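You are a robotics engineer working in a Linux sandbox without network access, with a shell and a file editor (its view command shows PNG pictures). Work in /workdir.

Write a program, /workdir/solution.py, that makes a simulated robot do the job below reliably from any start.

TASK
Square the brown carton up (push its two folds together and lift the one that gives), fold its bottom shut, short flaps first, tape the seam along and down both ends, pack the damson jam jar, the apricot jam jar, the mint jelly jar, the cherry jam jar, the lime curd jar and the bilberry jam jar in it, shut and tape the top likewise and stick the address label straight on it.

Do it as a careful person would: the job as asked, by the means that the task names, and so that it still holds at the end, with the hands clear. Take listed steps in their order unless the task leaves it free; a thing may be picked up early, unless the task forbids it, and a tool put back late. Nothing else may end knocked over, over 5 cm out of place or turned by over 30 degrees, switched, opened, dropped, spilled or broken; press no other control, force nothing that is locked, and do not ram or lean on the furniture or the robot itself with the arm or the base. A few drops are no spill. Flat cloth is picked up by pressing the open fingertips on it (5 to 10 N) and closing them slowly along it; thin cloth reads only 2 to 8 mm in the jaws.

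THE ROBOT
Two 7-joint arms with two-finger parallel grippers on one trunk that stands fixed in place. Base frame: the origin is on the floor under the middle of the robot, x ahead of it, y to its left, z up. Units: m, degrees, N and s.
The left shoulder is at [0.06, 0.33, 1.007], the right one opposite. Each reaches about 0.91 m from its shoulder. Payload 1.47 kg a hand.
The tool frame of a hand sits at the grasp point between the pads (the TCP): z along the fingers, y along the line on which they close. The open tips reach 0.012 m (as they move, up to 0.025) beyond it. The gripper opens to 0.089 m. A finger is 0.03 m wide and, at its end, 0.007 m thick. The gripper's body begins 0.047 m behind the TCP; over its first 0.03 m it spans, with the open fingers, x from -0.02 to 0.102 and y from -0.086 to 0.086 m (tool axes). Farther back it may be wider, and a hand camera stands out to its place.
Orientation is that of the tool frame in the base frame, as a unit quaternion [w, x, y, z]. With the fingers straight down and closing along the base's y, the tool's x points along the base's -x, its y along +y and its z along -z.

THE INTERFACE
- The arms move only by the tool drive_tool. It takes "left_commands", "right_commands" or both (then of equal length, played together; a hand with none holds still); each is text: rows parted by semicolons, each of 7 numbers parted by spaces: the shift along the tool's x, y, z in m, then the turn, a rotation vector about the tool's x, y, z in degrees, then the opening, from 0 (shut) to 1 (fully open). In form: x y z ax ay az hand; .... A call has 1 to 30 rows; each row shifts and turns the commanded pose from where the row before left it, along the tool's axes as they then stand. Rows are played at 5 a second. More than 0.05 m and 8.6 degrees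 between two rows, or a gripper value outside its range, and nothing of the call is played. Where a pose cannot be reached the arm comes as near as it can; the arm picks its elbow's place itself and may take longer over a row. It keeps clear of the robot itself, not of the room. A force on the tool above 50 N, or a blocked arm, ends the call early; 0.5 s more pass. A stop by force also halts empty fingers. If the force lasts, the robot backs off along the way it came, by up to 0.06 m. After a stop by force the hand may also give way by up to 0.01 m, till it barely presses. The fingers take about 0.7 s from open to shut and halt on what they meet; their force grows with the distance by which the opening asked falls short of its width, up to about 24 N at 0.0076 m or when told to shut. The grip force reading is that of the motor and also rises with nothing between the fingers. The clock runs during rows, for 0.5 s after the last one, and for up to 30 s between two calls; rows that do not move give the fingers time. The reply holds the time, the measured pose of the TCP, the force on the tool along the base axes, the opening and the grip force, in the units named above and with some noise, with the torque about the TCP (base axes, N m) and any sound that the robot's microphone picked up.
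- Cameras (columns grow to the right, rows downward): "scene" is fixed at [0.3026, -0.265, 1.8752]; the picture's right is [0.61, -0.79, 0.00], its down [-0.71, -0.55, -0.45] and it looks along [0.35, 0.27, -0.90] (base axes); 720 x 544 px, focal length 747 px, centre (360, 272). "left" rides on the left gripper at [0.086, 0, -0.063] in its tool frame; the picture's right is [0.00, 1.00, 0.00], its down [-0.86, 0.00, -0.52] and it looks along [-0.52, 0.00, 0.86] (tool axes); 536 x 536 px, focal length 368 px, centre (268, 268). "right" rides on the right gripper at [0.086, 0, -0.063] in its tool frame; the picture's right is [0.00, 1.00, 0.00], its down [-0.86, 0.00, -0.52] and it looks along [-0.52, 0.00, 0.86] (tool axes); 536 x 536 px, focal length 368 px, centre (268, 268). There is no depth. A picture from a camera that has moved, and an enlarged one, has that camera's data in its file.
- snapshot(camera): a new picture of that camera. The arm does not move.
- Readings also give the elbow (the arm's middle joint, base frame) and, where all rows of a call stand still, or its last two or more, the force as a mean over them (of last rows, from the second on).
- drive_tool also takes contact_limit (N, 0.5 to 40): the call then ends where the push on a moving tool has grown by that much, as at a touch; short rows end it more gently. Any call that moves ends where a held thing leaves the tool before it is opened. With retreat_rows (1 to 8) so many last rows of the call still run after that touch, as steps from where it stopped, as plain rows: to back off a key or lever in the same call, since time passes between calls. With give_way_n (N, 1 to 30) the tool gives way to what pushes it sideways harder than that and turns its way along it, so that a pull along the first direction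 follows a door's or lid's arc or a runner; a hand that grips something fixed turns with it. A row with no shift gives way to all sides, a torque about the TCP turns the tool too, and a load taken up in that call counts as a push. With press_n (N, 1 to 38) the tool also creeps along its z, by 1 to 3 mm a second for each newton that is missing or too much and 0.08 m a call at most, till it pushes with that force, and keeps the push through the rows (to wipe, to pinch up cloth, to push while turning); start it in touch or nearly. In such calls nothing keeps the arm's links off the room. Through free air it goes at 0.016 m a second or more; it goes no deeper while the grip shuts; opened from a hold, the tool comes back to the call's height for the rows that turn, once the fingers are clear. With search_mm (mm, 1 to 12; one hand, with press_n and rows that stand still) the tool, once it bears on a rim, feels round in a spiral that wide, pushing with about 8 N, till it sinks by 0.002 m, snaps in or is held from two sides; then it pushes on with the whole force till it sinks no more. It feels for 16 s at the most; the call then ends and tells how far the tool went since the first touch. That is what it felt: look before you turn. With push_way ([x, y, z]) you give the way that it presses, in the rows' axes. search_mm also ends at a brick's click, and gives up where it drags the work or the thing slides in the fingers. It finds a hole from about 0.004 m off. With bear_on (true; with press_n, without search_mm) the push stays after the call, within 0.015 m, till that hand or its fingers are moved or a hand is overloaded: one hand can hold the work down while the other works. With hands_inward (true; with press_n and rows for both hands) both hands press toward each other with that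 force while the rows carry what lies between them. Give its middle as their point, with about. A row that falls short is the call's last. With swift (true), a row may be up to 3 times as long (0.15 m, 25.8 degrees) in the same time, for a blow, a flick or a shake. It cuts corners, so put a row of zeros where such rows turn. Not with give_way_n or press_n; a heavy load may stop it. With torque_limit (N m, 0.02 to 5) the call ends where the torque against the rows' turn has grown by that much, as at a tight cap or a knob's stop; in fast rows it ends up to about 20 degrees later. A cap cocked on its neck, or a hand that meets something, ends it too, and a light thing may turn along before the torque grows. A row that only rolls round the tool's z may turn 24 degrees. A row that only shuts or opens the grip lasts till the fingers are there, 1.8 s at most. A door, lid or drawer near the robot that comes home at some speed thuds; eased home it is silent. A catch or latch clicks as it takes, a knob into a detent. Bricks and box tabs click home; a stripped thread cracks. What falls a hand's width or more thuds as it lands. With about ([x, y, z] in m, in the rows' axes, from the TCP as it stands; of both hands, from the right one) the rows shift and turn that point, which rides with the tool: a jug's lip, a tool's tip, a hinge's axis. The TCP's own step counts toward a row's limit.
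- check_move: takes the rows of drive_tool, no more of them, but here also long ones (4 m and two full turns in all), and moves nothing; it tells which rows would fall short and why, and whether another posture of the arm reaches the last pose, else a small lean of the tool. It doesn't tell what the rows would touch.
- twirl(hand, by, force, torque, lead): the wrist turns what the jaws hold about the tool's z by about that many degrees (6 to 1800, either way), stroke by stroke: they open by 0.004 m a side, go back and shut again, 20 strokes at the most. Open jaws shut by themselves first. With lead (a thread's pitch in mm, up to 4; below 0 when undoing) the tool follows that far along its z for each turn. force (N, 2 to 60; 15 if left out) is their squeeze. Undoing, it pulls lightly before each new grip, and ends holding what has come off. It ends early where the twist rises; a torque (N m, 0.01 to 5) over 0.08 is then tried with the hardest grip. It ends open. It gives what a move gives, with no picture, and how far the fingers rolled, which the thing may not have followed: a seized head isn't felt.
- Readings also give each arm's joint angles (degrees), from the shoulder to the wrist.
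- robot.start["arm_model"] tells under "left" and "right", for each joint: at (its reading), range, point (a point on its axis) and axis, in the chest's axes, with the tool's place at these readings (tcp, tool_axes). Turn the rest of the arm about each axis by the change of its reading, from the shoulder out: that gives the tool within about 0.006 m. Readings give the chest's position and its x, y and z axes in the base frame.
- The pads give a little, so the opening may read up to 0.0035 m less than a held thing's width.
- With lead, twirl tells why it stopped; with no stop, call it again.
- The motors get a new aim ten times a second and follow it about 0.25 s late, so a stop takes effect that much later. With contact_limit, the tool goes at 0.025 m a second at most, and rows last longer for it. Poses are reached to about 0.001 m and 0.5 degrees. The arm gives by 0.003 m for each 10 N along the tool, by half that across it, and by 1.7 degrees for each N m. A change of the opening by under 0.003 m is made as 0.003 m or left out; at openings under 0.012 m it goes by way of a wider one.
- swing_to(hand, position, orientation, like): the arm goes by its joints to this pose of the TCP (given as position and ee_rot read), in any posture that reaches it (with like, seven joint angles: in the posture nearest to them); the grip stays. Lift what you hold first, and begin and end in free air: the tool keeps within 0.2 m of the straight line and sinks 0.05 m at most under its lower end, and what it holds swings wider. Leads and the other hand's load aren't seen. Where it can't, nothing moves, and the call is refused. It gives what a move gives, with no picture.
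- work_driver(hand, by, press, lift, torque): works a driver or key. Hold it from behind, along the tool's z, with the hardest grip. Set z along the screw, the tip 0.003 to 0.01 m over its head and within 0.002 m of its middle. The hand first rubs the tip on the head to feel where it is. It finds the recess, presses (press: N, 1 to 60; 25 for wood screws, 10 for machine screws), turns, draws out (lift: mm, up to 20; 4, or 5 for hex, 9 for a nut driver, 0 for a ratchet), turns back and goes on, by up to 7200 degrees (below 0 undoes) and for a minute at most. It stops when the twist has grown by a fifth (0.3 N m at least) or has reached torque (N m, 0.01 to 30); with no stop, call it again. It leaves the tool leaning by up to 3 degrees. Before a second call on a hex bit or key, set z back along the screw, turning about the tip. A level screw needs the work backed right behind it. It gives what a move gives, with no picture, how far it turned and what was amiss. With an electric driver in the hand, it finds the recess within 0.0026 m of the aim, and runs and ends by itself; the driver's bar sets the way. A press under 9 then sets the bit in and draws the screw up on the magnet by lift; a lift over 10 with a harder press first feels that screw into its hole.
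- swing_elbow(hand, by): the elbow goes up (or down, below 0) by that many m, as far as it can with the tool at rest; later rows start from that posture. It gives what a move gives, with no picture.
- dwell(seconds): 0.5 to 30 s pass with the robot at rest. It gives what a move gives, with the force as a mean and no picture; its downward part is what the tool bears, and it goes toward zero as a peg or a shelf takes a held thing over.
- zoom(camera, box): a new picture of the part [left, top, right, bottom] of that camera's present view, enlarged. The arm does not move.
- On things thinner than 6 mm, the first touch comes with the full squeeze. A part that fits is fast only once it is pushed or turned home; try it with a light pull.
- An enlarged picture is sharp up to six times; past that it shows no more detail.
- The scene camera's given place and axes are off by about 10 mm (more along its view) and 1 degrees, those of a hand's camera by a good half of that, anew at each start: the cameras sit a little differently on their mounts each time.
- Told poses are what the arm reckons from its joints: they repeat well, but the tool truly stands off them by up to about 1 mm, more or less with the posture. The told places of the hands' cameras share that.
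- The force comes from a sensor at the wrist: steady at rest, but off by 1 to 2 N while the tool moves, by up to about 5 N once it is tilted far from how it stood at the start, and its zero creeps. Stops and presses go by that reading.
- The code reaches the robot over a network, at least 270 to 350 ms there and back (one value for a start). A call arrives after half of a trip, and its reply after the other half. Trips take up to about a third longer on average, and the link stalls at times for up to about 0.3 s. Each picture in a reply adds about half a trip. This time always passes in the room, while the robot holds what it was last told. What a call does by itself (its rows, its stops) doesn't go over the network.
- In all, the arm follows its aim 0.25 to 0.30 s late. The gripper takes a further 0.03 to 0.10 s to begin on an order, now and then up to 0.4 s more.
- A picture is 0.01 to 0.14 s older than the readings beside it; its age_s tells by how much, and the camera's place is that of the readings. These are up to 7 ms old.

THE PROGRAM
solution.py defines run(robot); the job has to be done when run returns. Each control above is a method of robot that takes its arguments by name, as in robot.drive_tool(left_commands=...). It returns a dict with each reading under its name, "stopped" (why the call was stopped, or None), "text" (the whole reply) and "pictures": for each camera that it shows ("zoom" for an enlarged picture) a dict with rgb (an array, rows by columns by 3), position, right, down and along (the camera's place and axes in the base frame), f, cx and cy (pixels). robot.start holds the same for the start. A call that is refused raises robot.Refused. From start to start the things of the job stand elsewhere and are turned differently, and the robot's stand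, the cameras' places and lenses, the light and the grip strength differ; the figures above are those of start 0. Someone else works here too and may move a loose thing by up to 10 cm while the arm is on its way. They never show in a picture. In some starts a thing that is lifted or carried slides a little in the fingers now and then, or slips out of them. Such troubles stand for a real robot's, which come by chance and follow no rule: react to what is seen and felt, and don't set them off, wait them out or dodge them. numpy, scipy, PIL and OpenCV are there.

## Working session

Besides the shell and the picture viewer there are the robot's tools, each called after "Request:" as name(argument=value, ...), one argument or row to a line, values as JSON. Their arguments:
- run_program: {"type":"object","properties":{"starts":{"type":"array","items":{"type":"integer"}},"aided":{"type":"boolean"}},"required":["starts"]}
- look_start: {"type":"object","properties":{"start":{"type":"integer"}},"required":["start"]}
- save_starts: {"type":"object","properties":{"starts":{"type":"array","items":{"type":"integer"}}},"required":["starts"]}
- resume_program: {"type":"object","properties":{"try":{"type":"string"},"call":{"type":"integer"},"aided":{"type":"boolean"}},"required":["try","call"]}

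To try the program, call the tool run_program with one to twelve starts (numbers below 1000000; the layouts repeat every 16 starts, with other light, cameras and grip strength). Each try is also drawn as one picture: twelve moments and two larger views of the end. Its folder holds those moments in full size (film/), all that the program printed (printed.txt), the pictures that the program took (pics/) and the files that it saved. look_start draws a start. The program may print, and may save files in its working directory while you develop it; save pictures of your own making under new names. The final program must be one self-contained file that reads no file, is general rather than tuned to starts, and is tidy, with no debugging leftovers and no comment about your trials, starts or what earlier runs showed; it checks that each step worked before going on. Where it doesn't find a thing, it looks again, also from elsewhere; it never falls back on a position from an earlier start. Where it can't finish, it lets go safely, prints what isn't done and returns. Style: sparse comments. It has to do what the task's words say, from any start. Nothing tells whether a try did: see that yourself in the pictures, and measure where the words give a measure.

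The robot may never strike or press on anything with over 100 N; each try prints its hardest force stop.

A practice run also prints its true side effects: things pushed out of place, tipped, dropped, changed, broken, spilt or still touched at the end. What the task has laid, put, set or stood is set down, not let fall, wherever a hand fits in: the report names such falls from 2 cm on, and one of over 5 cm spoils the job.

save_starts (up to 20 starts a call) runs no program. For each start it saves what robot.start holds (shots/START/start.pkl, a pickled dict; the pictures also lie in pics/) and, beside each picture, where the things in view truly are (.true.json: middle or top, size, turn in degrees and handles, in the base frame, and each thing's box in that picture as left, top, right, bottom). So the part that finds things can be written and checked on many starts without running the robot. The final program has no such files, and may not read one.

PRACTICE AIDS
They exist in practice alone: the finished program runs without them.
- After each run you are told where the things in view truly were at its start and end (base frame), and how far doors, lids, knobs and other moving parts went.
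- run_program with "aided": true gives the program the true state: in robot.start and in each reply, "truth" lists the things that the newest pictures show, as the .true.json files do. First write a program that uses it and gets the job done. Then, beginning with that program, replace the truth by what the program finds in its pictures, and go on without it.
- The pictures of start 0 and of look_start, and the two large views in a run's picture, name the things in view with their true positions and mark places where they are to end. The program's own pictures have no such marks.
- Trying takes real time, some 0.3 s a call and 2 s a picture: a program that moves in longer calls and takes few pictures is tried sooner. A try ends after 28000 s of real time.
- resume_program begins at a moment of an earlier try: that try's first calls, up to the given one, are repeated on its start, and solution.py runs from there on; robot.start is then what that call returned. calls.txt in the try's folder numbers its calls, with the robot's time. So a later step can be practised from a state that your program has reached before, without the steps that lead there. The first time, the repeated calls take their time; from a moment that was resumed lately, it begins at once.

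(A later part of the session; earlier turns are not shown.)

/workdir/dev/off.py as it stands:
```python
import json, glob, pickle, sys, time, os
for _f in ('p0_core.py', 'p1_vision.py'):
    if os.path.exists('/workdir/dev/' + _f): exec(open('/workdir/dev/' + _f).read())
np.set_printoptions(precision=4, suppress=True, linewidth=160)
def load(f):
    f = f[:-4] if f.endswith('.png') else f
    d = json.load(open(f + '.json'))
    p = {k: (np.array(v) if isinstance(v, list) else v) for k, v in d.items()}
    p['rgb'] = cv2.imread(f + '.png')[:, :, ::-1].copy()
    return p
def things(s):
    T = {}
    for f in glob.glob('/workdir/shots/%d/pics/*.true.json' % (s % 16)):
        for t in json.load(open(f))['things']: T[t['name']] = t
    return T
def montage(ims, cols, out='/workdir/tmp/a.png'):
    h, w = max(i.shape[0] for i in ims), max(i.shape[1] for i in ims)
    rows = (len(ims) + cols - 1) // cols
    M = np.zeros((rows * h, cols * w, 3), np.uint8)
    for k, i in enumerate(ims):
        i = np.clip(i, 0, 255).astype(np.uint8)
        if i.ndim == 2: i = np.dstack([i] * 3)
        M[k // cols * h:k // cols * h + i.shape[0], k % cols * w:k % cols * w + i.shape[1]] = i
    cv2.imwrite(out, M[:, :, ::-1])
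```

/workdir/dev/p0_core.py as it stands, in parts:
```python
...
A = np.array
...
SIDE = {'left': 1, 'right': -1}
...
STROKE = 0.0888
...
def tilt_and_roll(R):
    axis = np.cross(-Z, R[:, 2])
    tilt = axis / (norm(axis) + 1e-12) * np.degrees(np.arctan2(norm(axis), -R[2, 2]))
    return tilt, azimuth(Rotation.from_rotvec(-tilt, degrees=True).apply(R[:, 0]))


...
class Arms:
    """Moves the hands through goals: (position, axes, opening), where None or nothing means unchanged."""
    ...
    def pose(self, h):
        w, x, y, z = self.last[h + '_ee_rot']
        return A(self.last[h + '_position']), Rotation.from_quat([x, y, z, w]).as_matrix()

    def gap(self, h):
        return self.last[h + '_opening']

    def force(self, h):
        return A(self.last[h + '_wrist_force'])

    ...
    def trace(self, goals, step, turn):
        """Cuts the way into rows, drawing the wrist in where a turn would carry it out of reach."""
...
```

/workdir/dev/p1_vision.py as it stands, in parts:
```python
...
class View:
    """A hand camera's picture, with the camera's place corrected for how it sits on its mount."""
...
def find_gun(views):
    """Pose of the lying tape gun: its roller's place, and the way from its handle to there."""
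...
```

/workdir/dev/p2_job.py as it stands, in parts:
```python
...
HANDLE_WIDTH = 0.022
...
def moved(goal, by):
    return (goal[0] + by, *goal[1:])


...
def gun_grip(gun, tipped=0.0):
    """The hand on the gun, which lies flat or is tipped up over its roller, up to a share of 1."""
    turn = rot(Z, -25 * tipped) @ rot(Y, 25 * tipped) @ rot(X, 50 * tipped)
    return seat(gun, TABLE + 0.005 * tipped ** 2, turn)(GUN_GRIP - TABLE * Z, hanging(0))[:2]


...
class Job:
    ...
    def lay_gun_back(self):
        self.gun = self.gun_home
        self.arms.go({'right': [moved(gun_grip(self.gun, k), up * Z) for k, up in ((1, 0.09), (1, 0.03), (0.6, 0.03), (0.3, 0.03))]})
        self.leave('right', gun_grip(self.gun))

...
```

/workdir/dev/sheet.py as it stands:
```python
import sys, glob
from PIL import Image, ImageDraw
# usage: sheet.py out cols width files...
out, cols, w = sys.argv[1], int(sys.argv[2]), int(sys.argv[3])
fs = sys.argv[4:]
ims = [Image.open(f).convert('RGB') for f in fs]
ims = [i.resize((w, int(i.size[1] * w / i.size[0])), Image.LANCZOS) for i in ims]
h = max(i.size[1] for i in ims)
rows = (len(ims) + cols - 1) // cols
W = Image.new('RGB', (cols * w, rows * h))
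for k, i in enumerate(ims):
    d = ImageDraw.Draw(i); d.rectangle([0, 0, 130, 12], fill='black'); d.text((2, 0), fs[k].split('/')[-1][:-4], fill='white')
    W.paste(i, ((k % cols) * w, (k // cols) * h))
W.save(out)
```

```bash
cd /workdir; cat dev/mkstate.py; cat dev/mk.sh; cat dev/x8.py; ls dev
```

```text
# mkstate.py rundir : prints Job state recomputed from the first pictures of a final-build run
import sys; sys.argv, d = sys.argv[:1], sys.argv[1]
exec(open('/workdir/dev/off.py').read()); exec(open('/workdir/dev/p2_job.py').read())
fs = [f for f in sorted(glob.glob(d + '/pics/*.png')) if '000_' not in f][:10]
views = [View(load(f), 'left' if 'left' in f else 'right', 0.0888, np.zeros(6)) for f in fs]
m = fit_mounts(views); views = views[:8]
plan = Plan(views); edge = plan.front_edge()
print('STATE = dict(mounts={"left": A(%s), "right": A(%s)}, gun=A(%s), label=A(%s), card=A(%s), work=A(%s), spots=block([%.3f, %.3f, LID], [0.8, %.3f, LID], 0.012)[::2])' % (
    m['left'].round(5).tolist(), m['right'].round(5).tolist(), find_gun(views).round(4).tolist(), find_label(views)[0].round(4).tolist(), plan.card().round(4).tolist(),
    [float(np.clip(edge + 0.135, 0.555, 0.6)), 0.01, -15], edge + 0.045, plan.free_top(edge)[:, 1].min(), plan.free_top(edge)[:, 1].max()))
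#!/bin/bash
# usage: mk.sh file1 file2 ...
cd /workdir/dev; cat "$@" > /workdir/solution.py; python3 -m py_compile /workdir/solution.py


import time, traceback, pickle
_call = Arms.call
def call(self, name, **kw):
    t0, c0 = time.time(), self.last['clock']
    who = [f.name + ':' + str(f.lineno) for f in traceback.extract_stack()[:-1] if f.name not in ('go', 'move', 'both', 'snap', 'view', 'run', '<listcomp>', '<lambda>')][-1:]
    r = _call(self, name, **kw)
    with open('log.txt', 'a') as f:
        print('t=%.0f %s %s sim %.1f wall %.1f' % (self.last['clock'], name[:5], who, self.last['clock'] - c0, time.time() - t0),
              *['%s %s F%s J%s o%.0f' % (h[0], A(self.last[h + '_position']).round(3), self.force(h).round(1), A(self.last[h + '_joint angles']).round().astype(int), 1000 * self.gap(h)) for h in SIDE if h + '_commands' in kw or kw.get('hand') == h], str(r.get('stopped'))[:30], file=f)
    return r
Arms.call = call
#EXTRA

def run(robot):
    job = Job(robot)
    d = pickle.load(open('/workdir/runs/052_start107/state_20.pkl', 'rb'))
    vars(job).update(d['job'])
    job.arms.aim = d['aim']
    job.attempt(job.stick_label)
    job.arms.call('dwell', seconds=2)
    print('labelled')
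b.sh
cal.py
cdata.py
dbg.py
e1.py
e2.py
fake.py
final_062.py
final_070.py
gunpics.py
jl.py
kin.py
last.sh
layouts.py
lg.sh
lib0.py
lib1.py
ly.py
ly2.py
ly3.py
ly4.py
mk.sh
mkstate.py
off.py
p0_core.py
p0_core.v3
p0_core.v4
p0_core.v5
p0_core.v6
p0_core.v7
p0_core.v8
p0_core.v9
p1_vision.py
p1_vision.v3
p1_vision.v4
p1_vision.v5
p1_vision.v6
p1_vision.v7
p1_vision.v8
p1_vision.v9
p2_job.py
p2_job.v1
p2_job.v2
p2_job.v3
p2_job.v4
p2_job.v5
p2_job.v6
p2_job.v7
p2_job.v8
p2_job.v9
p3_dev.py
p4_run.py
sheet.py
slides.py
st.py
t1.py
t2.py
t3.py
t4.py
t5.py
t6.py
t7.py
t8.py
t9.py
top.py
vis.py
x1.py
x10.py
x11.py
x2.py
x3.py
x4.py
x5.py
x6.py
x7.py
x8.py
x9.py
```

```bash
cd /workdir/dev; python3 mkstate.py ../runs/070_start140; cat x11.py | head -40; cat > x12.py <<'EOF'


import time, traceback, pickle
_call = Arms.call
def call(self, name, **kw):
    t0, c0 = time.time(), self.last['clock']
    who = [f.name + ':' + str(f.lineno) for f in traceback.extract_stack()[:-1] if f.name not in ('go', 'move', 'both', 'snap', 'view', 'run', '<listcomp>', '<lambda>')][-1:]
    r = _call(self, name, **kw)
    with open('log.txt', 'a') as f:
        print('t=%.0f %s %s sim %.1f wall %.1f' % (self.last['clock'], name[:5], who, self.last['clock'] - c0, time.time() - t0),
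              *['%s %s F%s J%s E%s o%.0f' % (h[0], A(self.last[h + '_position']).round(3), self.force(h).round(1), A(self.last[h + '_joint angles']).round().astype(int), A(self.last[h + '_elbow']).round(2), 1000 * self.gap(h)) for h in SIDE if h + '_commands' in kw or kw.get('hand') == h], str(r.get('stopped'))[:30], file=f)
        if 'out of reach' in r['text'] or name == 'check_move':
            print('   ', r['text'][:700].replace('\n', ' | '), file=f)
    return r
Arms.call = call
EOF
```

```text
STATE = dict(mounts={"left": A([8e-05, -0.00241, -0.00311, 0.00288, -0.00229, 0.00194]), "right": A([0.00055, 0.00354, -0.00053, -0.00041, 0.00325, -0.00543])}, gun=A([0.7685, -0.4325, -0.25]), label=A([0.5595, 0.4223, 16.4687]), card=A([[0.8353, -0.216, 0.74], [0.9168, 0.188, 0.74]]), work=A([0.555, 0.01, -15]), spots=block([0.459, -0.626, LID], [0.8, 0.626, LID], 0.012)[::2])


def run(robot):
    job = Job(robot)
    arms = job.arms
    job.survey()
    for k in range(5):
        phase = 'take'
        try:
            roller = Roller(arms, A([0.595, 0.01, -15]), UPRIGHT)
            check = job.take_gun()
            try:
                phase = 'beside'
                arms.move('right', *roller.beside, hold=1)
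                check()
                phase = 'come'
                roller.come()
                check()
                phase = 'leave'
            finally:
                if 'right' in arms.holding:
                    roller.leave()
                    job.lay_gun_back()
            print(k, 'ok', end='; ')
        except Snag as e:
            print(k, phase, e, arms.pose('right')[0].round(3))
            try:
                job.let_go()
                job.survey()
                print(job.gun.round(3))
            except Snag as e:
                print(e)
```

```bash
cd /workdir/dev; cat > x13.py <<'EOF'

def run(robot):
    job = Job(robot)
    arms = job.arms
    print('R', arms.pose('right')[0].round(3), arms.last['right_joint angles'], arms.last['right_elbow'], tilt_and_roll(arms.pose('right')[1]))
    print('L', arms.pose('left')[0].round(3), arms.last['left_joint angles'])
    print([j['range'] for j in robot.start.get('arm_model', {}).get('right', {}).get('joints', [])] if 'arm_model' in robot.start else 'no model')
    arms.aim['right'] = (*arms.aim['right'][:2], (HANDLE_WIDTH - 0.016) / STROKE)
    arms.holding['right'] = HANDLE_WIDTH
    job.gun = job.gun_home = A([0.7685, -0.4325, -0.25])
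    goals = [moved(gun_grip(job.gun, k), up * Z) for k, up in ((1, 0.09), (1, 0.03), (0.6, 0.03), (0.3, 0.03))]
    way = arms.trace({'right': goals}, 0.04, 8)['right']
    r = arms.call('check_move', right_commands=';'.join(map(arms.row, way[:30], way[1:])))
    print(r['text'][:900])
    try:
        job.lay_gun_back()
    except Snag as e:
        print(e, arms.last['text'][:600])
    print('R', arms.pose('right')[0].round(3), arms.last['right_joint angles'], arms.last['right_elbow'])
EOF
./mk.sh p0_core.py p1_vision.py p2_job.py x12.py x13.py
```

```text
(no output)
```

Request:
resume_program(
  try="070_start140",
  call=519,
)

```text
start 140: the program ran to its end; ended at 1245 s after 2 calls; force stops 0; side effects: jam carton back top is still touched; parcel gun is still touched; picture: runs/071_start140/film.png
truly, at the start (base frame, m): damson jam jar middle [0.608, 0.275, 0.772], turned -130.0 degrees; brown carton inside top [0.621, 0.073, 0.828], turned -89.0 degrees; apricot jam jar middle [0.443, 0.223, 0.772], turned 60.0 degrees; mint jelly jar middle [0.73, 0.318, 0.772], turned -174.0 degrees; cherry jam jar middle [0.529, -0.245, 0.772], turned 107.0 degrees; lime curd jar middle [0.609, -0.259, 0.772], turned -66.0 degrees; bilberry jam jar middle [0.759, -0.239, 0.772], turned 138.0 degrees; address label middle [0.56, 0.422, 0.816], turned -74.0 degrees; brown carton back bottom flap middle [0.573, -0.098, 0.752], turned to 0.0 degrees (shut 90.0, open 0.0); brown carton left bottom flap middle [0.575, 0.107, 0.749], turned to 0.0 degrees (shut 90.0, open 0.0); brown carton front bottom flap middle [0.571, 0.072, 0.742], turned to 0.0 degrees (shut 90.0, open 0.0); brown carton back wall middle [0.667, -0.097, 0.752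], turned to 178.0 degrees (shut 90.0, open 0.0); brown carton left wall middle [0.665, 0.108, 0.749], turned to 2.0 degrees (shut 90.0, open 0.0); label feeder middle [0.585, 0.429, 0.777], turned -74.0 degrees; brown carton back top flap middle [0.761, -0.095, 0.752], turned to 0.0 degrees (shut 90.0, open 0.0)
truly, at the end (base frame, m): brown carton middle [0.534, -0.074, 0.792], turned 165.0 degrees; damson jam jar middle [0.515, 0.021, 0.779], turned -44.0 degrees; brown carton inside top [0.556, 0.01, 0.748], turned 165.0 degrees; apricot jam jar middle [0.527, 0.071, 0.779], turned -25.0 degrees; mint jelly jar middle [0.61, 0.053, 0.779], turned 83.0 degrees; address label middle [0.56, 0.422, 0.816], turned -74.0 degrees; brown carton back top flap middle [0.567, 0.052, 0.843], turned to 90.3 degrees (shut 90.0, open 0.0); brown carton front top flap middle [0.545, -0.033, 0.843], turned to 90.2 degrees (shut 90.0, open 0.0); brown carton left top flap middle [0.632, -0.01, 0.839], turned to 90.0 degrees (shut 90.0, open 0.0); red tape gun middle [0.671, -0.369, 0.946], turned -24.0 degrees; brown carton right top flap middle [0.48, 0.03, 0.839], turned to 90.0 degrees (shut 90.0, open 0.0); brown carton back wall middle [0.578, 0.094, 0.792], turned to 90.1 degrees (shut 90.0, open 0.0); brown carton left wall middle [0.674, -0.021, 0.792], turned to 89.9 degrees (shut 90.0, open 0.0); brown carton back bottom flap middle [0.567, 0.052, 0.742], turned to 90.0 degrees (shut 90.0, open 0.0); brown carton left bottom flap middle [0.632, -0.01, 0.745], turned to 89.7 degrees (shut 90.0, open 0.0); brown carton front bottom flap middle [0.545, -0.033, 0.742], turned to 90.0 degrees (shut 90.0, open 0.0)
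truly, parts that move: brown carton back bottom flap turns from 90 (shut) to 0 (open) degrees: 0 at the start, -33.5 to 90.3 on the way, 90 at the end; brown carton left bottom flap turns from 90 (shut) to 0 (open) degrees: 0 at the start, -0.1 to 90 on the way, 89.7 at the end; brown carton front bottom flap turns from 90 (shut) to 0 (open) degrees: 0 at the start, -33 to 90.3 on the way, 90 at the end; brown carton back wall turns from 90 (shut) to 0 (open) degrees: 178 at the start, 45 to 178 on the way, 90.1 at the end; brown carton left wall turns from 90 (shut) to 0 (open) degrees: 2 at the start, 2 to 135 on the way, 89.9 at the end; brown carton back top flap turns from 90 (shut) to 0 (open) degrees: 0 at the start, -32.8 to 90.3 on the way, 90.3 at the end; brown carton left top flap turns from 90 (shut) to 0 (open) degrees: 0 at the start, -0.1 to 96.2 on the way, 90 at the end; brown carton front top flap turns from 90 (shut) to 0 (open) degrees: 0 at the start, -32.5 to 90.3 on the way, 90.2 at the end
R [ 0.534 -0.263  0.95 ] [-68.7, 117.7, 110.5, 98.2, 139.6, -58.9, -154.2] [0.2031, -0.5618, 0.8871] (array([ 87.12089512, -22.85935107,   0.        ]), np.float64(-14.792926002836944))
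L [0.58  0.015 0.872] [23.7, 30.6, -3.9, 96.4, 44.8, 58.3, -110.7]
[]
right hand would fall short: row 6 (row 6: joint 6 at its end (1 is at the shoulder); short by 0.015 m and 5.0 degrees; another posture of the arm reaches the last pose)
a hand did not reach its goal clock: 1245.1
left_position: [0.5801, 0.0145, 0.8722]
left_ee_rot: [-0.237, -0.581, 0.756, -0.185]
left_wrist_force: [-2.9, 1.9, 11.1]
left_torque: [-0.05, 0.16, 0.03]
left_opening: 0.0457
left_grip_force: 3.3
left_joint angles: [23.7, 30.5, -3.9, 96.4, 44.8, 58.2, -110.7]
left_elbow: [0.2389, 0.255, 1.2329]
right_position: [0.6081, -0.3515, 0.9586]
right_ee_rot: [-0.479, 0.834, -0.261, -0.085]
right_wrist_force: [0.2, 0.5, -4.6]
right_torque: [0.08, 0.4, -0.02]
right_opening: 0.022
right_grip_force: 28.2
right_joint angles: [-36.4, 86.1, 107.6, 33.4, 135.5, -93.8, -139.8]
right_elbow: [0.324,
R [ 0.608 -0.352  0.959] [-36.4, 86.1, 107.6, 33.4, 135.5, -93.8, -139.8] [0.324, -0.4621, 1.043]
```

```bash
cd /workdir; ls runs | grep -E '^06[0-9]' | tr '\n' ' '; cat dev/lg.sh; f=$(ls runs/061_*/log.txt | head -1); echo $f; grep -nE 'take_gun|tape:|come|climb|roll:|descend|leave|lay_gun' $f | cut -c1-230 | head -50
```

```text
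060_start120 061_start116 061_start117 061_start119 061_start120 061_start124 061_start127 062_start128 062_start129 062_start130 062_start131 062_start132 062_start133 062_start134 062_start135 062_start136 062_start137 062_start138 062_start139 063_start128 064_start107 065_start107 066_start107 067_start100 067_start112 068_start112 068_start120 068_start124 069_start112 069_start120 069_start128 #!/bin/bash
# lg.sh run start from to [J|T]: compact log
awk -v a=$3 -v b=$4 '/^\[/{n=substr($1,2)+0} n>=a && n<=b' /workdir/runs/$(printf %03d $1)_start$2/log.txt | grep -v '^  ' | sed -E 's/<<module>:[0-9]+//; s/<attempt:[0-9]+//; s/ drive / /; s/; the commanded pose.*//' | { if [[ "$5" != *J* ]]; then sed -E 's/ J\([^)]*\)//g'; else cat; fi; } | { if [[ "$5" != *T* ]]; then sed -E 's/ T\([^)]*\)//g'; else cat; fi; } | cut -c1-260
runs/061_start116/log.txt
36:[31 t=68] drive set_down:1180<leave:1191 | R 0.566 -0.392 0.830 F(0.0 0.2 -1.1) T(-0.03 -0.01 -0.01) o=49.6 J(-4 18 -3 118 1 44 -1) 
37:[32 t=70] drive set_down:1181<leave:1191 | R 0.566 -0.393 0.800 F(-0.1 0.0 -1.7) T(0.00 0.00 -0.01) o=49.6 J(-4 21 -3 119 2 40 -2) TOUCH
38:[33 t=72] drive release:264<leave:1192 | R 0.566 -0.392 0.800 F(0.0 -0.1 0.0) T(0.00 0.01 -0.01) o=64.0 J(-4 21 -3 119 2 40 -1) 
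39:[34 t=74] drive leave:1193<put:1187 | R 0.565 -0.391 0.901 F(0.0 0.0 0.0) T(0.01 -0.01 -0.01) o=64.4 J(-4 11 -4 114 1 54 -0) 
47:[42 t=89] drive set_down:1180<leave:1191 | R 0.658 -0.607 0.830 F(0.5 0.1 -1.5) T(-0.01 0.06 0.00) o=50.0 J(-20 46 -8 73 6 61 -3) 
48:[43 t=92] drive set_down:1181<leave:1191 | R 0.658 -0.607 0.800 F(-0.3 -0.1 -1.5) T(-0.01 -0.04 0.00) o=50.0 J(-20 48 -8 74 7 58 -3) TOUCH
49:[44 t=94] drive release:264<leave:1192 | R 0.658 -0.607 0.800 F(-0.1 0.1 0.1) T(-0.01 -0.01 -0.01) o=64.0 J(-20 48 -8 74 7 58 -3) 
50:[45 t=95] drive leave:1193<put:1187 | R 0.659 -0.607 0.900 F(0.1 -0.1 0.7) T(0.03 0.01 -0.02) o=64.0 J(-20 42 -8 68 6 70 -3) 
58:[53 t=112] drive set_down:1180<leave:1191 | R 0.554 -0.595 0.824 F(0.0 -0.3 -1.8) T(0.04 0.02 0.01) o=49.6 J(-25 19 -2 133 13 -2 -11) 
59:[54 t=115] drive set_down:1181<leave:1191 | R 0.554 -0.595 0.794 F(0.1 -0.1 -1.7) T(0.02 0.03 0.00) o=49.6 J(-28 24 2 133 14 -7 -12) TOUCH
60:[55 t=117] drive release:264<leave:1192 | R 0.554 -0.595 0.794 F(0.2 -0.1 0.1) T(0.02 0.05 -0.01) o=64.0 J(-28 24 2 133 14 -7 -12) 
61:[56 t=118] drive leave:1193<put:1187 | R 0.509 -0.571 0.880 F(0.2 -0.3 -0.2) T(0.04 0.02 0.00) o=64.0 J(-14 3 -13 144 3 3 -2) 
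98:[89 t=191] drive set_down:1180<leave:1191 | L 0.529 0.277 0.829 F(0.1 -0.2 -1.4) T(0.01 0.02 0.00) o=48.4 J(2 12 4 127 -1 42 1) 
99:[90 t=194] drive set_down:1181<leave:1191 | L 0.528 0.277 0.808 F(0.5 0.2 -1.5) T(-0.03 0.09 0.01) o=48.4 J(2 14 4 127 -2 38 1) TOUCH
100:[91 t=195] drive release:264<leave:1192 | L 0.528 0.277 0.809 F(0.5 0.2 0.4) T(-0.04 0.08 0.00) o=63.6 J(2 14 4 127 -2 38 1) 
101:[92 t=197] drive leave:1193<put:1187 | L 0.531 0.275 0.900 F(0.2 0.4 0.0) T(-0.05 0.05 -0.01) o=63.6 J(2 5 4 122 -0 52 1) 
164:[147 t=319] drive set_down:1180<leave:1191 | R 0.598 -0.691 0.819 F(0.0 0.0 -2.2) T(0.00 -0.03 -0.02) o=50.0 J(-93 63 62 100 -15 30 -70) 
165:[148 t=321] drive set_down:1181<leave:1191 | R 0.598 -0.691 0.788 F(-0.4 0.3 -0.8) T(0.04 0.01 -0.01) o=50.0 J(-92 66 59 99 -16 28 -72) TOUCH
166:[149 t=323] drive release:264<leave:1192 | R 0.598 -0.690 0.788 F(0.1 -0.1 -0.5) T(0.02 -0.02 0.00) o=64.0 J(-92 66 59 100 -16 28 -72) 
167:[150 t=325] drive leave:1193<put:1187 | R 0.536 -0.721 0.861 F(0.1 -0.4 -0.7) T(0.06 -0.03 0.02) o=64.0 J(-105 59 67 104 -12 37 -74) 
176:[159 t=348] drive set_down:1180<leave:1191 | L 0.706 0.431 0.819 F(-0.5 0.5 -1.7) T(-0.05 -0.03 -0.01) o=50.0 J(-58 49 47 115 -17 -4 -36) 
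177:[160 t=350] drive set_down:1181<leave:1191 | L 0.707 0.431 0.790 F(0.0 0.3 0.4) T(-0.06 0.06 -0.02) o=50.0 J(-56 52 44 114 -18 -6 -37) TOUCH
178:[161 t=352] drive release:264<leave:1192 | L 0.706 0.431 0.790 F(0.2 0.4 0.7) T(-0.03 0.08 -0.04) o=64.0 J(-56 52 44 114 -18 -6 -37) 
179:[162 t=354] drive leave:1193<put:1187 | L 0.640 0.456 0.860 F(0.2 0.6 0.0) T(-0.06 0.01 -0.05) o=64.0 J(-79 42 61 128 -19 -1 -37) 
262:[231 t=561] drive rest:281<tape:1485 | L 0.420 0.329 1.120 F(-0.1 0.0 0.1) T(-0.02 -0.02 0.00) o=88.8 J(-38 -26 28 113 12 90 -12) | R 0.420 -0.330 1.122 F(-0.6 0.6 -0.3) T(-0.08 -0.07 -0.01) o=88.8 J(27 -24 -21 113 -8 89 9) 
265:[234 t=567] drive look_down:986<take_gun:1451 | R 0.617 -0.498 0.980 F(-0.4 0.3 -0.3) T(-0.04 -0.06 -0.03) o=88.4 J(-4 4 -15 121 24 27 -38) 
266:[235 t=567] snaps look_down:987<take_gun:1451 right Bb=46 Bw=88 Fb=52 Lb=89 Lt=-0 Lw=92 in [0.6, 0.017, 0.921] yaw -12.0 tilt 90
268:[236 t=570] drive take_gun:1459<tape:1490 | R 0.615 -0.499 0.813 F(-0.5 0.2 0.0) T(-0.03 -0.07 0.00) o=53.6 J(-4 32 -15 100 11 49 -24) 
269:[237 t=572] drive take_gun:1460<tape:1490 | R 0.615 -0.499 0.767 F(-0.4 0.3 -0.3) T(-0.05 -0.04 -0.01) o=53.6 J(-5 37 -14 101 12 44 -25) 
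270:[238 t=575] drive grip:257<take_gun:1462 | R 0.614 -0.499 0.768 F(-0.9 0.3 0.3) T(0.05 0.26 0.04) o=22.0 J(-5 37 -14 101 12 44 -25) 
271:[239 t=575] snaps take_gun:1464<tape:1490 right Bb=46 Bw=88 Fb=52 Ft=1 Lb=89 Lw=92 in [0.6, 0.017, 0.921] yaw -12.0 tilt 90
274:[240 t=580] drive take_gun:1470<tape:1490 | R 0.667 -0.463 0.948 F(-0.7 0.4 -5.3) T(0.21 0.29 -0.10) o=21.6 J(-31 50 1 58 47 98 3) 
275:[241 t=582] drive tape:1492<attempt:1606 | R 0.596 -0.254 0.949 F(-0.3 -0.1 -5.6) T(0.28 0.34 -0.05) o=22.0 J(-32 33 15 110 78 90 -50) 
276:[242 t=582] snaps check_seat:1473<tape:1493 right Bb=46 Fb=52 Ft=1 Lb=89 Lw=92 Rb=89 in [0.6, 0.017, 0.921] yaw -12.0 gun [0.659, -0.268, 0.966] tilt 90 tilt 90
278:[243 t=586] drive tape:1494<attempt:1606 | L 0.534 0.032 1.057 F(-0.2 0.2 0.2) T(-0.03 0.00 -0.01) o=88.8 J(5 -6 29 121 -20 34 39) 
279:[244 t=590] drive tape:1495<attempt:1606 | L 0.528 0.033 0.957 F(-1.0 1.7 10.8) T(0.04 0.00 0.00) o=34.8 J(4 1 30 130 -41 21 58) 
280:[245 t=595] drive come:885<tape:1496 | L 0.528 0.032 0.957 F(-1.0 1.1 10.2) T(0.06 -0.04 0.02) o=34.4 J(4 1 30 130 -41 21 58) | R 0.738 -0.006 1.182 F(-0.1 0.0 -5.3) T(0.20 0.14 -0.03) o=22.0 J(-4 39 23 67 83 63 63) 
281:[246 t=595] snaps check_seat:1473<tape:1497 right Bb=90 Bw=88 Fb=90 Lb=90 Lw=92 Rb=90 in [0.6, 0.016, 0.921] yaw -12.0 gun [0.767, -0.013, 1.123] tilt 89 tilt 90
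283:[247 t=597] drive climb:907<tape:1498 | L 0.528 0.032 0.957 F(-0.7 1.1 10.2) T(0.04 -0.03 0.01) o=34.4 J(4 1 30 130 -41 21 58) | R 0.750 -0.008 1.088 F(-0.2 -0.2 -5.5) T(0.23 0.11 -0.04) o=22.0 J(-4 46 23 70 84 63 57) 
284:[248 t=599] drive roll:890<climb:910 | L 0.528 0.032 0.957 F(-1.0 1.2 10.2) T(0.04 -0.02 0.01) o=34.4 J(4 1 30 130 -41 21 58) | R 0.738 -0.007 1.088 F(2.8 -0.5 -5.7) T(0.15 -0.51 0.01) o=22.0 J(-5 43 24 74 86 63 56) heard: rip
285:[249 t=600] drive roll:890<bear:899 | L 0.528 0.032 0.957 F(-1.5 1.2 10.6) T(0.06 0.02 -0.02) o=34.4 J(4 1 30 130 -41 21 58) | R 0.733 -0.007 1.088 F(5.1 -0.8 -5.1) T(0.06 -0.97 0.05) o=22.0 J(-6 41 24 76 86 63 54) 
286:[250 t=602] drive roll:890<climb:912 | L 0.528 0.032 0.957 F(-2.1 1.3 10.5) T(0.03 -0.02 -0.03) o=34.4 J(4 1 30 130 -41 21 58) | R 0.732 -0.007 1.106 F(5.0 -1.2 -5.8) T(0.01 -0.98 0.04) o=22.0 J(-6 40 24 76 86 62 56) heard: ri
287:[251 t=605] drive roll:890<climb:915 | L 0.528 0.032 0.957 F(-1.7 0.8 10.5) T(0.08 0.00 0.01) o=34.4 J(4 1 30 130 -41 21 58) | R 0.728 -0.005 1.142 F(3.7 -0.5 -3.9) T(0.12 -0.68 0.02) o=22.0 J(-6 38 24 74 85 63 61) heard: rip
288:[252 t=607] drive roll:890<climb:916 | L 0.528 0.032 0.957 F(-1.1 0.3 9.6) T(0.07 -0.04 0.01) o=34.0 J(4 1 30 130 -41 21 58) | R 0.708 0.000 1.148 F(0.8 -0.2 3.3) T(0.27 -0.06 -0.06) o=22.0 J(-7 34 25 80 87 62 60) 
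289:[253 t=608] drive roll:890<bear:899 | L 0.528 0.032 0.957 F(-1.1 0.6 9.6) T(0.03 -0.03 -0.01) o=34.0 J(4 1 30 130 -41 21 58) | R 0.703 0.001 1.148 F(0.6 -0.2 1.9) T(0.28 -0.03 -0.06) o=22.0 J(-7 33 26 81 88 62 60) heard: rip
290:[254 t=611] drive roll:890<climb:918 | L 0.528 0.032 0.957 F(-0.9 0.6 9.9) T(0.04 0.01 0.00) o=34.0 J(4 1 30 130 -41 21 58) | R 0.648 0.010 1.148 F(0.8 -0.1 2.1) T(0.27 -0.11 -0.04) o=22.0 J(-10 22 28 96 94 62 50) heard: rip
291:[255 t=616] drive tape:1500<attempt:1606 | L 0.646 0.176 1.016 F(0.2 0.2 0.0) T(-0.05 0.03 -0.01) o=45.2 J(3 28 -2 76 36 83 -106) 
292:[256 t=622] drive roll:890<tape:1501 | R 0.483 0.041 1.125 F(0.5 -0.2 1.7) T(0.14 -0.54 -0.04) o=22.0 J(-9 -6 31 130 112 66 15) heard: rip, rip, rip
293:[257 t=627] drive roll:890<tape:1502 | R 0.347 0.065 1.074 F(-0.4 -0.5 1.5) T(0.02 -0.76 -0.11) o=22.0 J(0 -27 36 154 131 67 -12) heard: rip, rip
294:[258 t=630] drive tape:1503<attempt:1606 | L 0.619 0.026 0.956 F(-2.1 0.9 10.2) T(0.02 0.19 -0.03) o=44.0 J(14 30 4 85 37 65 -98) 
```

```bash
cd /workdir; for f in runs/061_*/log.txt; do echo $f; grep -E 'take_gun:1470|tape:1492|come:|tape:1502|descend|leave:9|lay_gun' $f | python3 -c "
import sys,re
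for l in sys.stdin:
    m=re.search(r'\] \w+ (\S+).*R ([-\d. ]+) F.*?J\(([^)]*)\)', l[l.find(']'):])
    if m and ('1470' in m[1] or '1492' in m[1] or 'come' in m[1] or '1502' in m[1] or 'leave:9' in m[1] or m[1].startswith('lay_gun')): print('  ', m[1][:22].ljust(22), m[2], '|', m[3])
" | tail -7; done
```

```text
runs/061_start116/log.txt
   take_gun:1470<tape:149 0.667 -0.463 0.948 | -31 50 1 58 47 98 3
   tape:1492<attempt:1606 0.596 -0.254 0.949 | -32 33 15 110 78 90 -50
   come:885<tape:1496     0.738 -0.006 1.182 | -4 39 23 67 83 63 63
   roll:890<tape:1502     0.347 0.065 1.074 | 0 -27 36 154 131 67 -12
   leave:945<leave:1730   0.598 -0.255 0.950 | -17 32 -4 109 84 98 -52
   lay_gun_back:1479<tape 0.627 -0.483 0.832 | -0 42 -28 82 32 74 -28
runs/061_start117/log.txt
   take_gun:1470<tape:149 0.569 -0.364 0.949 | -25 20 -0 104 50 84 -7
   tape:1492<attempt:1606 0.560 -0.260 0.949 | -30 27 9 117 78 93 -54
   come:885<tape:1496     0.701 -0.010 1.180 | -4 29 20 80 89 64 58
   roll:890<tape:1502     0.307 0.061 1.071 | 6 -35 36 160 134 66 -10
   leave:945<leave:1730   0.560 -0.261 0.950 | -9 28 -14 117 84 102 -55
   lay_gun_back:1479<tape 0.528 -0.385 0.833 | 12 19 -26 118 26 58 -21
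runs/061_start119/log.txt
   take_gun:1470<tape:149 0.620 -0.365 0.950 | -26 29 4 92 49 84 -2
   tape:1492<attempt:1606 0.556 -0.260 0.950 | -34 26 14 119 78 91 -54
   come:885<tape:1496     0.702 -0.015 1.182 | -8 29 24 81 88 62 58
   roll:890<tape:1502     0.312 0.064 1.071 | 3 -36 39 159 137 66 -9
   leave:945<leave:1730   0.558 -0.261 0.950 | -12 27 -11 118 84 100 -55
   lay_gun_back:1479<tape 0.580 -0.386 0.833 | 10 28 -24 105 28 62 -20
runs/061_start120/log.txt
   take_gun:1470<tape:149 0.568 -0.416 0.950 | -26 25 -5 97 49 90 -9
   tape:1492<attempt:1606 0.565 -0.261 0.950 | -28 28 7 116 79 94 -54
   come:885<tape:1496     0.708 -0.013 1.181 | -3 30 18 79 89 65 58
   roll:890<tape:1502     0.300 0.064 1.068 | 9 -35 35 160 137 64 -12
   leave:945<leave:1730   0.566 -0.261 0.950 | -8 28 -15 116 86 102 -55
   lay_gun_back:1479<tape 0.528 -0.435 0.834 | 9 21 -29 114 27 60 -28
runs/061_start124/log.txt
   take_gun:1470<tape:149 0.617 -0.365 0.950 | -26 29 4 92 50 84 -2
   tape:1492<attempt:1606 0.552 -0.257 0.950 | -34 26 14 120 79 91 -54
   come:885<tape:1496     0.701 -0.013 1.181 | -7 29 24 82 88 62 58
   roll:890<tape:1502     0.303 0.070 1.071 | 5 -37 40 160 140 64 -8
   leave:945<leave:1730   0.553 -0.258 0.950 | -12 26 -11 120 84 100 -55
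   lay_gun_back:1479<tape 0.574 -0.384 0.832 | 9 27 -23 106 28 62 -21
runs/061_start127/log.txt
   lay_gun_back:1479<tape 0.529 -0.483 0.833 | -19 22 -5 110 16 60 -24
   take_gun:1470<tape:149 0.572 -0.462 0.950 | -27 31 -10 88 49 96 -11
   tape:1492<attempt:1606 0.554 -0.260 0.951 | -26 27 4 118 79 95 -55
   come:885<tape:1496     0.694 -0.012 1.183 | -2 28 16 82 91 66 58
   roll:890<tape:1502     0.302 0.059 1.074 | 10 -35 32 160 135 64 -11
   leave:945<leave:1730   0.554 -0.260 0.951 | -3 28 -21 118 86 105 -55
   lay_gun_back:1479<tape 0.528 -0.482 0.834 | 13 28 -41 109 33 66 -36
```

```bash
cd /workdir; for f in runs/056_*/log.txt runs/052_*/log.txt; do echo $f; grep -E 'roll:|descend|leave:|lay_gun' $f | python3 -c "
import sys,re
L=[]
for l in sys.stdin:
    m=re.search(r'\] \w+ (\S+).*R ([-\d. ]+) F.*?J\(([^)]*)\)', l[l.find(']'):])
    if m: L.append((m[1][:26].ljust(26), m[2], '|', m[3]))
ks=[k for k,l in enumerate(L) if re.match(r'leave:\d+<(tape|leave)', l[0]) and ' 0.95' in l[1]]
if ks:
    for k in (ks[-1]-1, ks[-1]): print('  ', *L[k])
"; done; python3 - <<'EOF'
import pickle,glob
d=pickle.load(open(glob.glob('/workdir/shots/*/start.pkl')[0],'rb'))
m=d['arm_model']['right']
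print([ (j['range']) for j in (m['joints'] if 'joints' in m else m)] if not isinstance(m,str) else m)
EOF
```

```text
runs/056_start108/log.txt
   descend:915<tape:1471      0.351 0.053 1.073 | 23 -23 13 154 127 60 8
   leave:926<leave:1696       0.565 -0.264 0.951 | 5 31 -31 116 90 109 -55
runs/056_start109/log.txt
runs/056_start110/log.txt
   descend:915<tape:1471      0.385 0.071 0.989 | 1 -4 35 150 138 66 -10
   leave:926<leave:1696       0.578 -0.262 0.950 | -18 27 -3 118 86 95 -55
runs/056_start111/log.txt
   descend:915<tape:1471      0.343 0.069 0.989 | 17 -10 24 157 142 66 -11
   leave:926<leave:1696       0.536 -0.263 0.950 | -1 23 -24 126 88 102 -58
runs/056_start112/log.txt
   descend:915<tape:1471      0.382 0.067 0.990 | -1 -5 36 151 136 67 -9
   leave:926<leave:1696       0.579 -0.262 0.952 | -21 27 0 117 85 94 -54
runs/056_start113/log.txt
   descend:915<tape:1471      0.341 0.080 0.990 | 23 -10 22 156 148 63 -13
   leave:926<leave:1696       0.520 -0.260 0.950 | 4 20 -29 131 90 102 -59
runs/056_start114/log.txt
   descend:915<tape:1471      0.344 0.059 1.073 | 29 -23 9 153 127 58 6
   leave:926<leave:1696       0.567 -0.257 0.952 | 12 33 -38 116 93 112 -54
runs/056_start115/log.txt
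   descend:915<tape:1471      0.342 0.074 0.988 | 19 -10 23 156 145 64 -12
   leave:926<leave:1696       0.530 -0.262 0.950 | 0 22 -26 128 89 102 -58
runs/052_start100/log.txt
   descend:888<tape:1391      0.383 0.069 0.989 | 5 -4 31 150 136 66 -9
   leave:899<leave:1615       0.577 -0.261 0.950 | -16 27 -5 118 86 96 -54
runs/052_start101/log.txt
   descend:888<tape:1391      0.337 0.061 0.990 | 12 -12 28 158 138 68 -8
   leave:899<leave:1615       0.549 -0.263 0.951 | -6 26 -19 121 86 103 -56
runs/052_start102/log.txt
   descend:888<tape:1391      0.332 0.075 0.988 | 12 -12 31 158 145 65 -10
   leave:899<leave:1615       0.523 -0.259 0.950 | -3 20 -22 130 87 100 -59
runs/052_start103/log.txt
   descend:888<tape:1391      0.344 0.049 1.067 | 23 -22 11 154 123 64 8
   leave:899<leave:1615       0.577 -0.255 0.950 | 4 34 -28 111 89 110 -53
runs/052_start104/log.txt
   descend:888<tape:1391      0.338 0.061 0.989 | 15 -12 24 158 138 68 -9
   leave:899<leave:1615       0.544 -0.265 0.951 | -3 25 -22 122 87 103 -57
runs/052_start105/log.txt
   descend:888<tape:1391      0.332 0.080 1.073 | 21 -25 24 154 140 54 4
   leave:899<leave:1615       0.524 -0.251 0.951 | 9 23 -34 129 90 105 -59
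runs/052_start106/log.txt
   descend:888<tape:1391      0.338 0.071 0.989 | 11 -12 31 157 144 65 -9
   leave:899<leave:1615       0.529 -0.262 0.950 | -5 21 -20 128 87 100 -58
runs/052_start107/log.txt
   leave:899<leave:1615       0.553 -0.260 0.949 | 8 30 -34 119 90 110 -56
   leave:899<leave:1615       0.532 -0.263 0.950 | -27 21 4 127 82 94 -57Traceback (most recent call last):
  File "<stdin>", line 4, in <module>
TypeError: string indices must be integers, not 'str'
```

```bash
cd /workdir/dev; python3 - <<'EOF'
exec(open('/workdir/dev/off.py').read()); exec(open('/workdir/dev/p2_job.py').read())
fs = sorted(glob.glob('/workdir/runs/070_start140/pics/5*_right.png'))
m = {"left": A([8e-05, -0.00241, -0.00311, 0.00288, -0.00229, 0.00194]), "right": A([0.00055, 0.00354, -0.00053, -0.00041, 0.00325, -0.00543])}
for f in fs[-12:]:
    v = View(load(f), 'right', 0.0888, m['right'])
    print(f[-13:], v.eye.round(3), find_gun([v]))
EOF
python3 sheet.py /tmp/s.png 4 330 $(ls ../runs/070_start140/pics/5*_right.png | tail -8)
```

```text
507_right.png [ 0.468 -0.271  1.09 ] None
510_right.png [ 0.684 -0.446  1.081] [ 0.8187 -0.4346  1.25  ]
516_right.png [ 0.7   -0.409  0.834] None
524_right.png [ 0.5   -0.137  1.219] [  0.9101  -0.4354 -17.75  ]
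527_right.png [ 0.48  -0.417  1.219] None
530_right.png [ 0.418 -0.231  1.289] [  0.9102  -0.4348 -17.25  ]
533_right.png [ 0.522 -0.404  1.24 ] [  0.9117  -0.4366 -17.    ]
539_right.png [ 0.396 -0.214  1.111] None
543_right.png [ 0.724 -0.338  1.101] [  0.9139  -0.4372 -17.25  ]
548_right.png [ 0.808 -0.371  0.835] None
551_right.png [ 0.599 -0.349  0.95 ] None
555_right.png [ 0.696 -0.095  1.017] None
```

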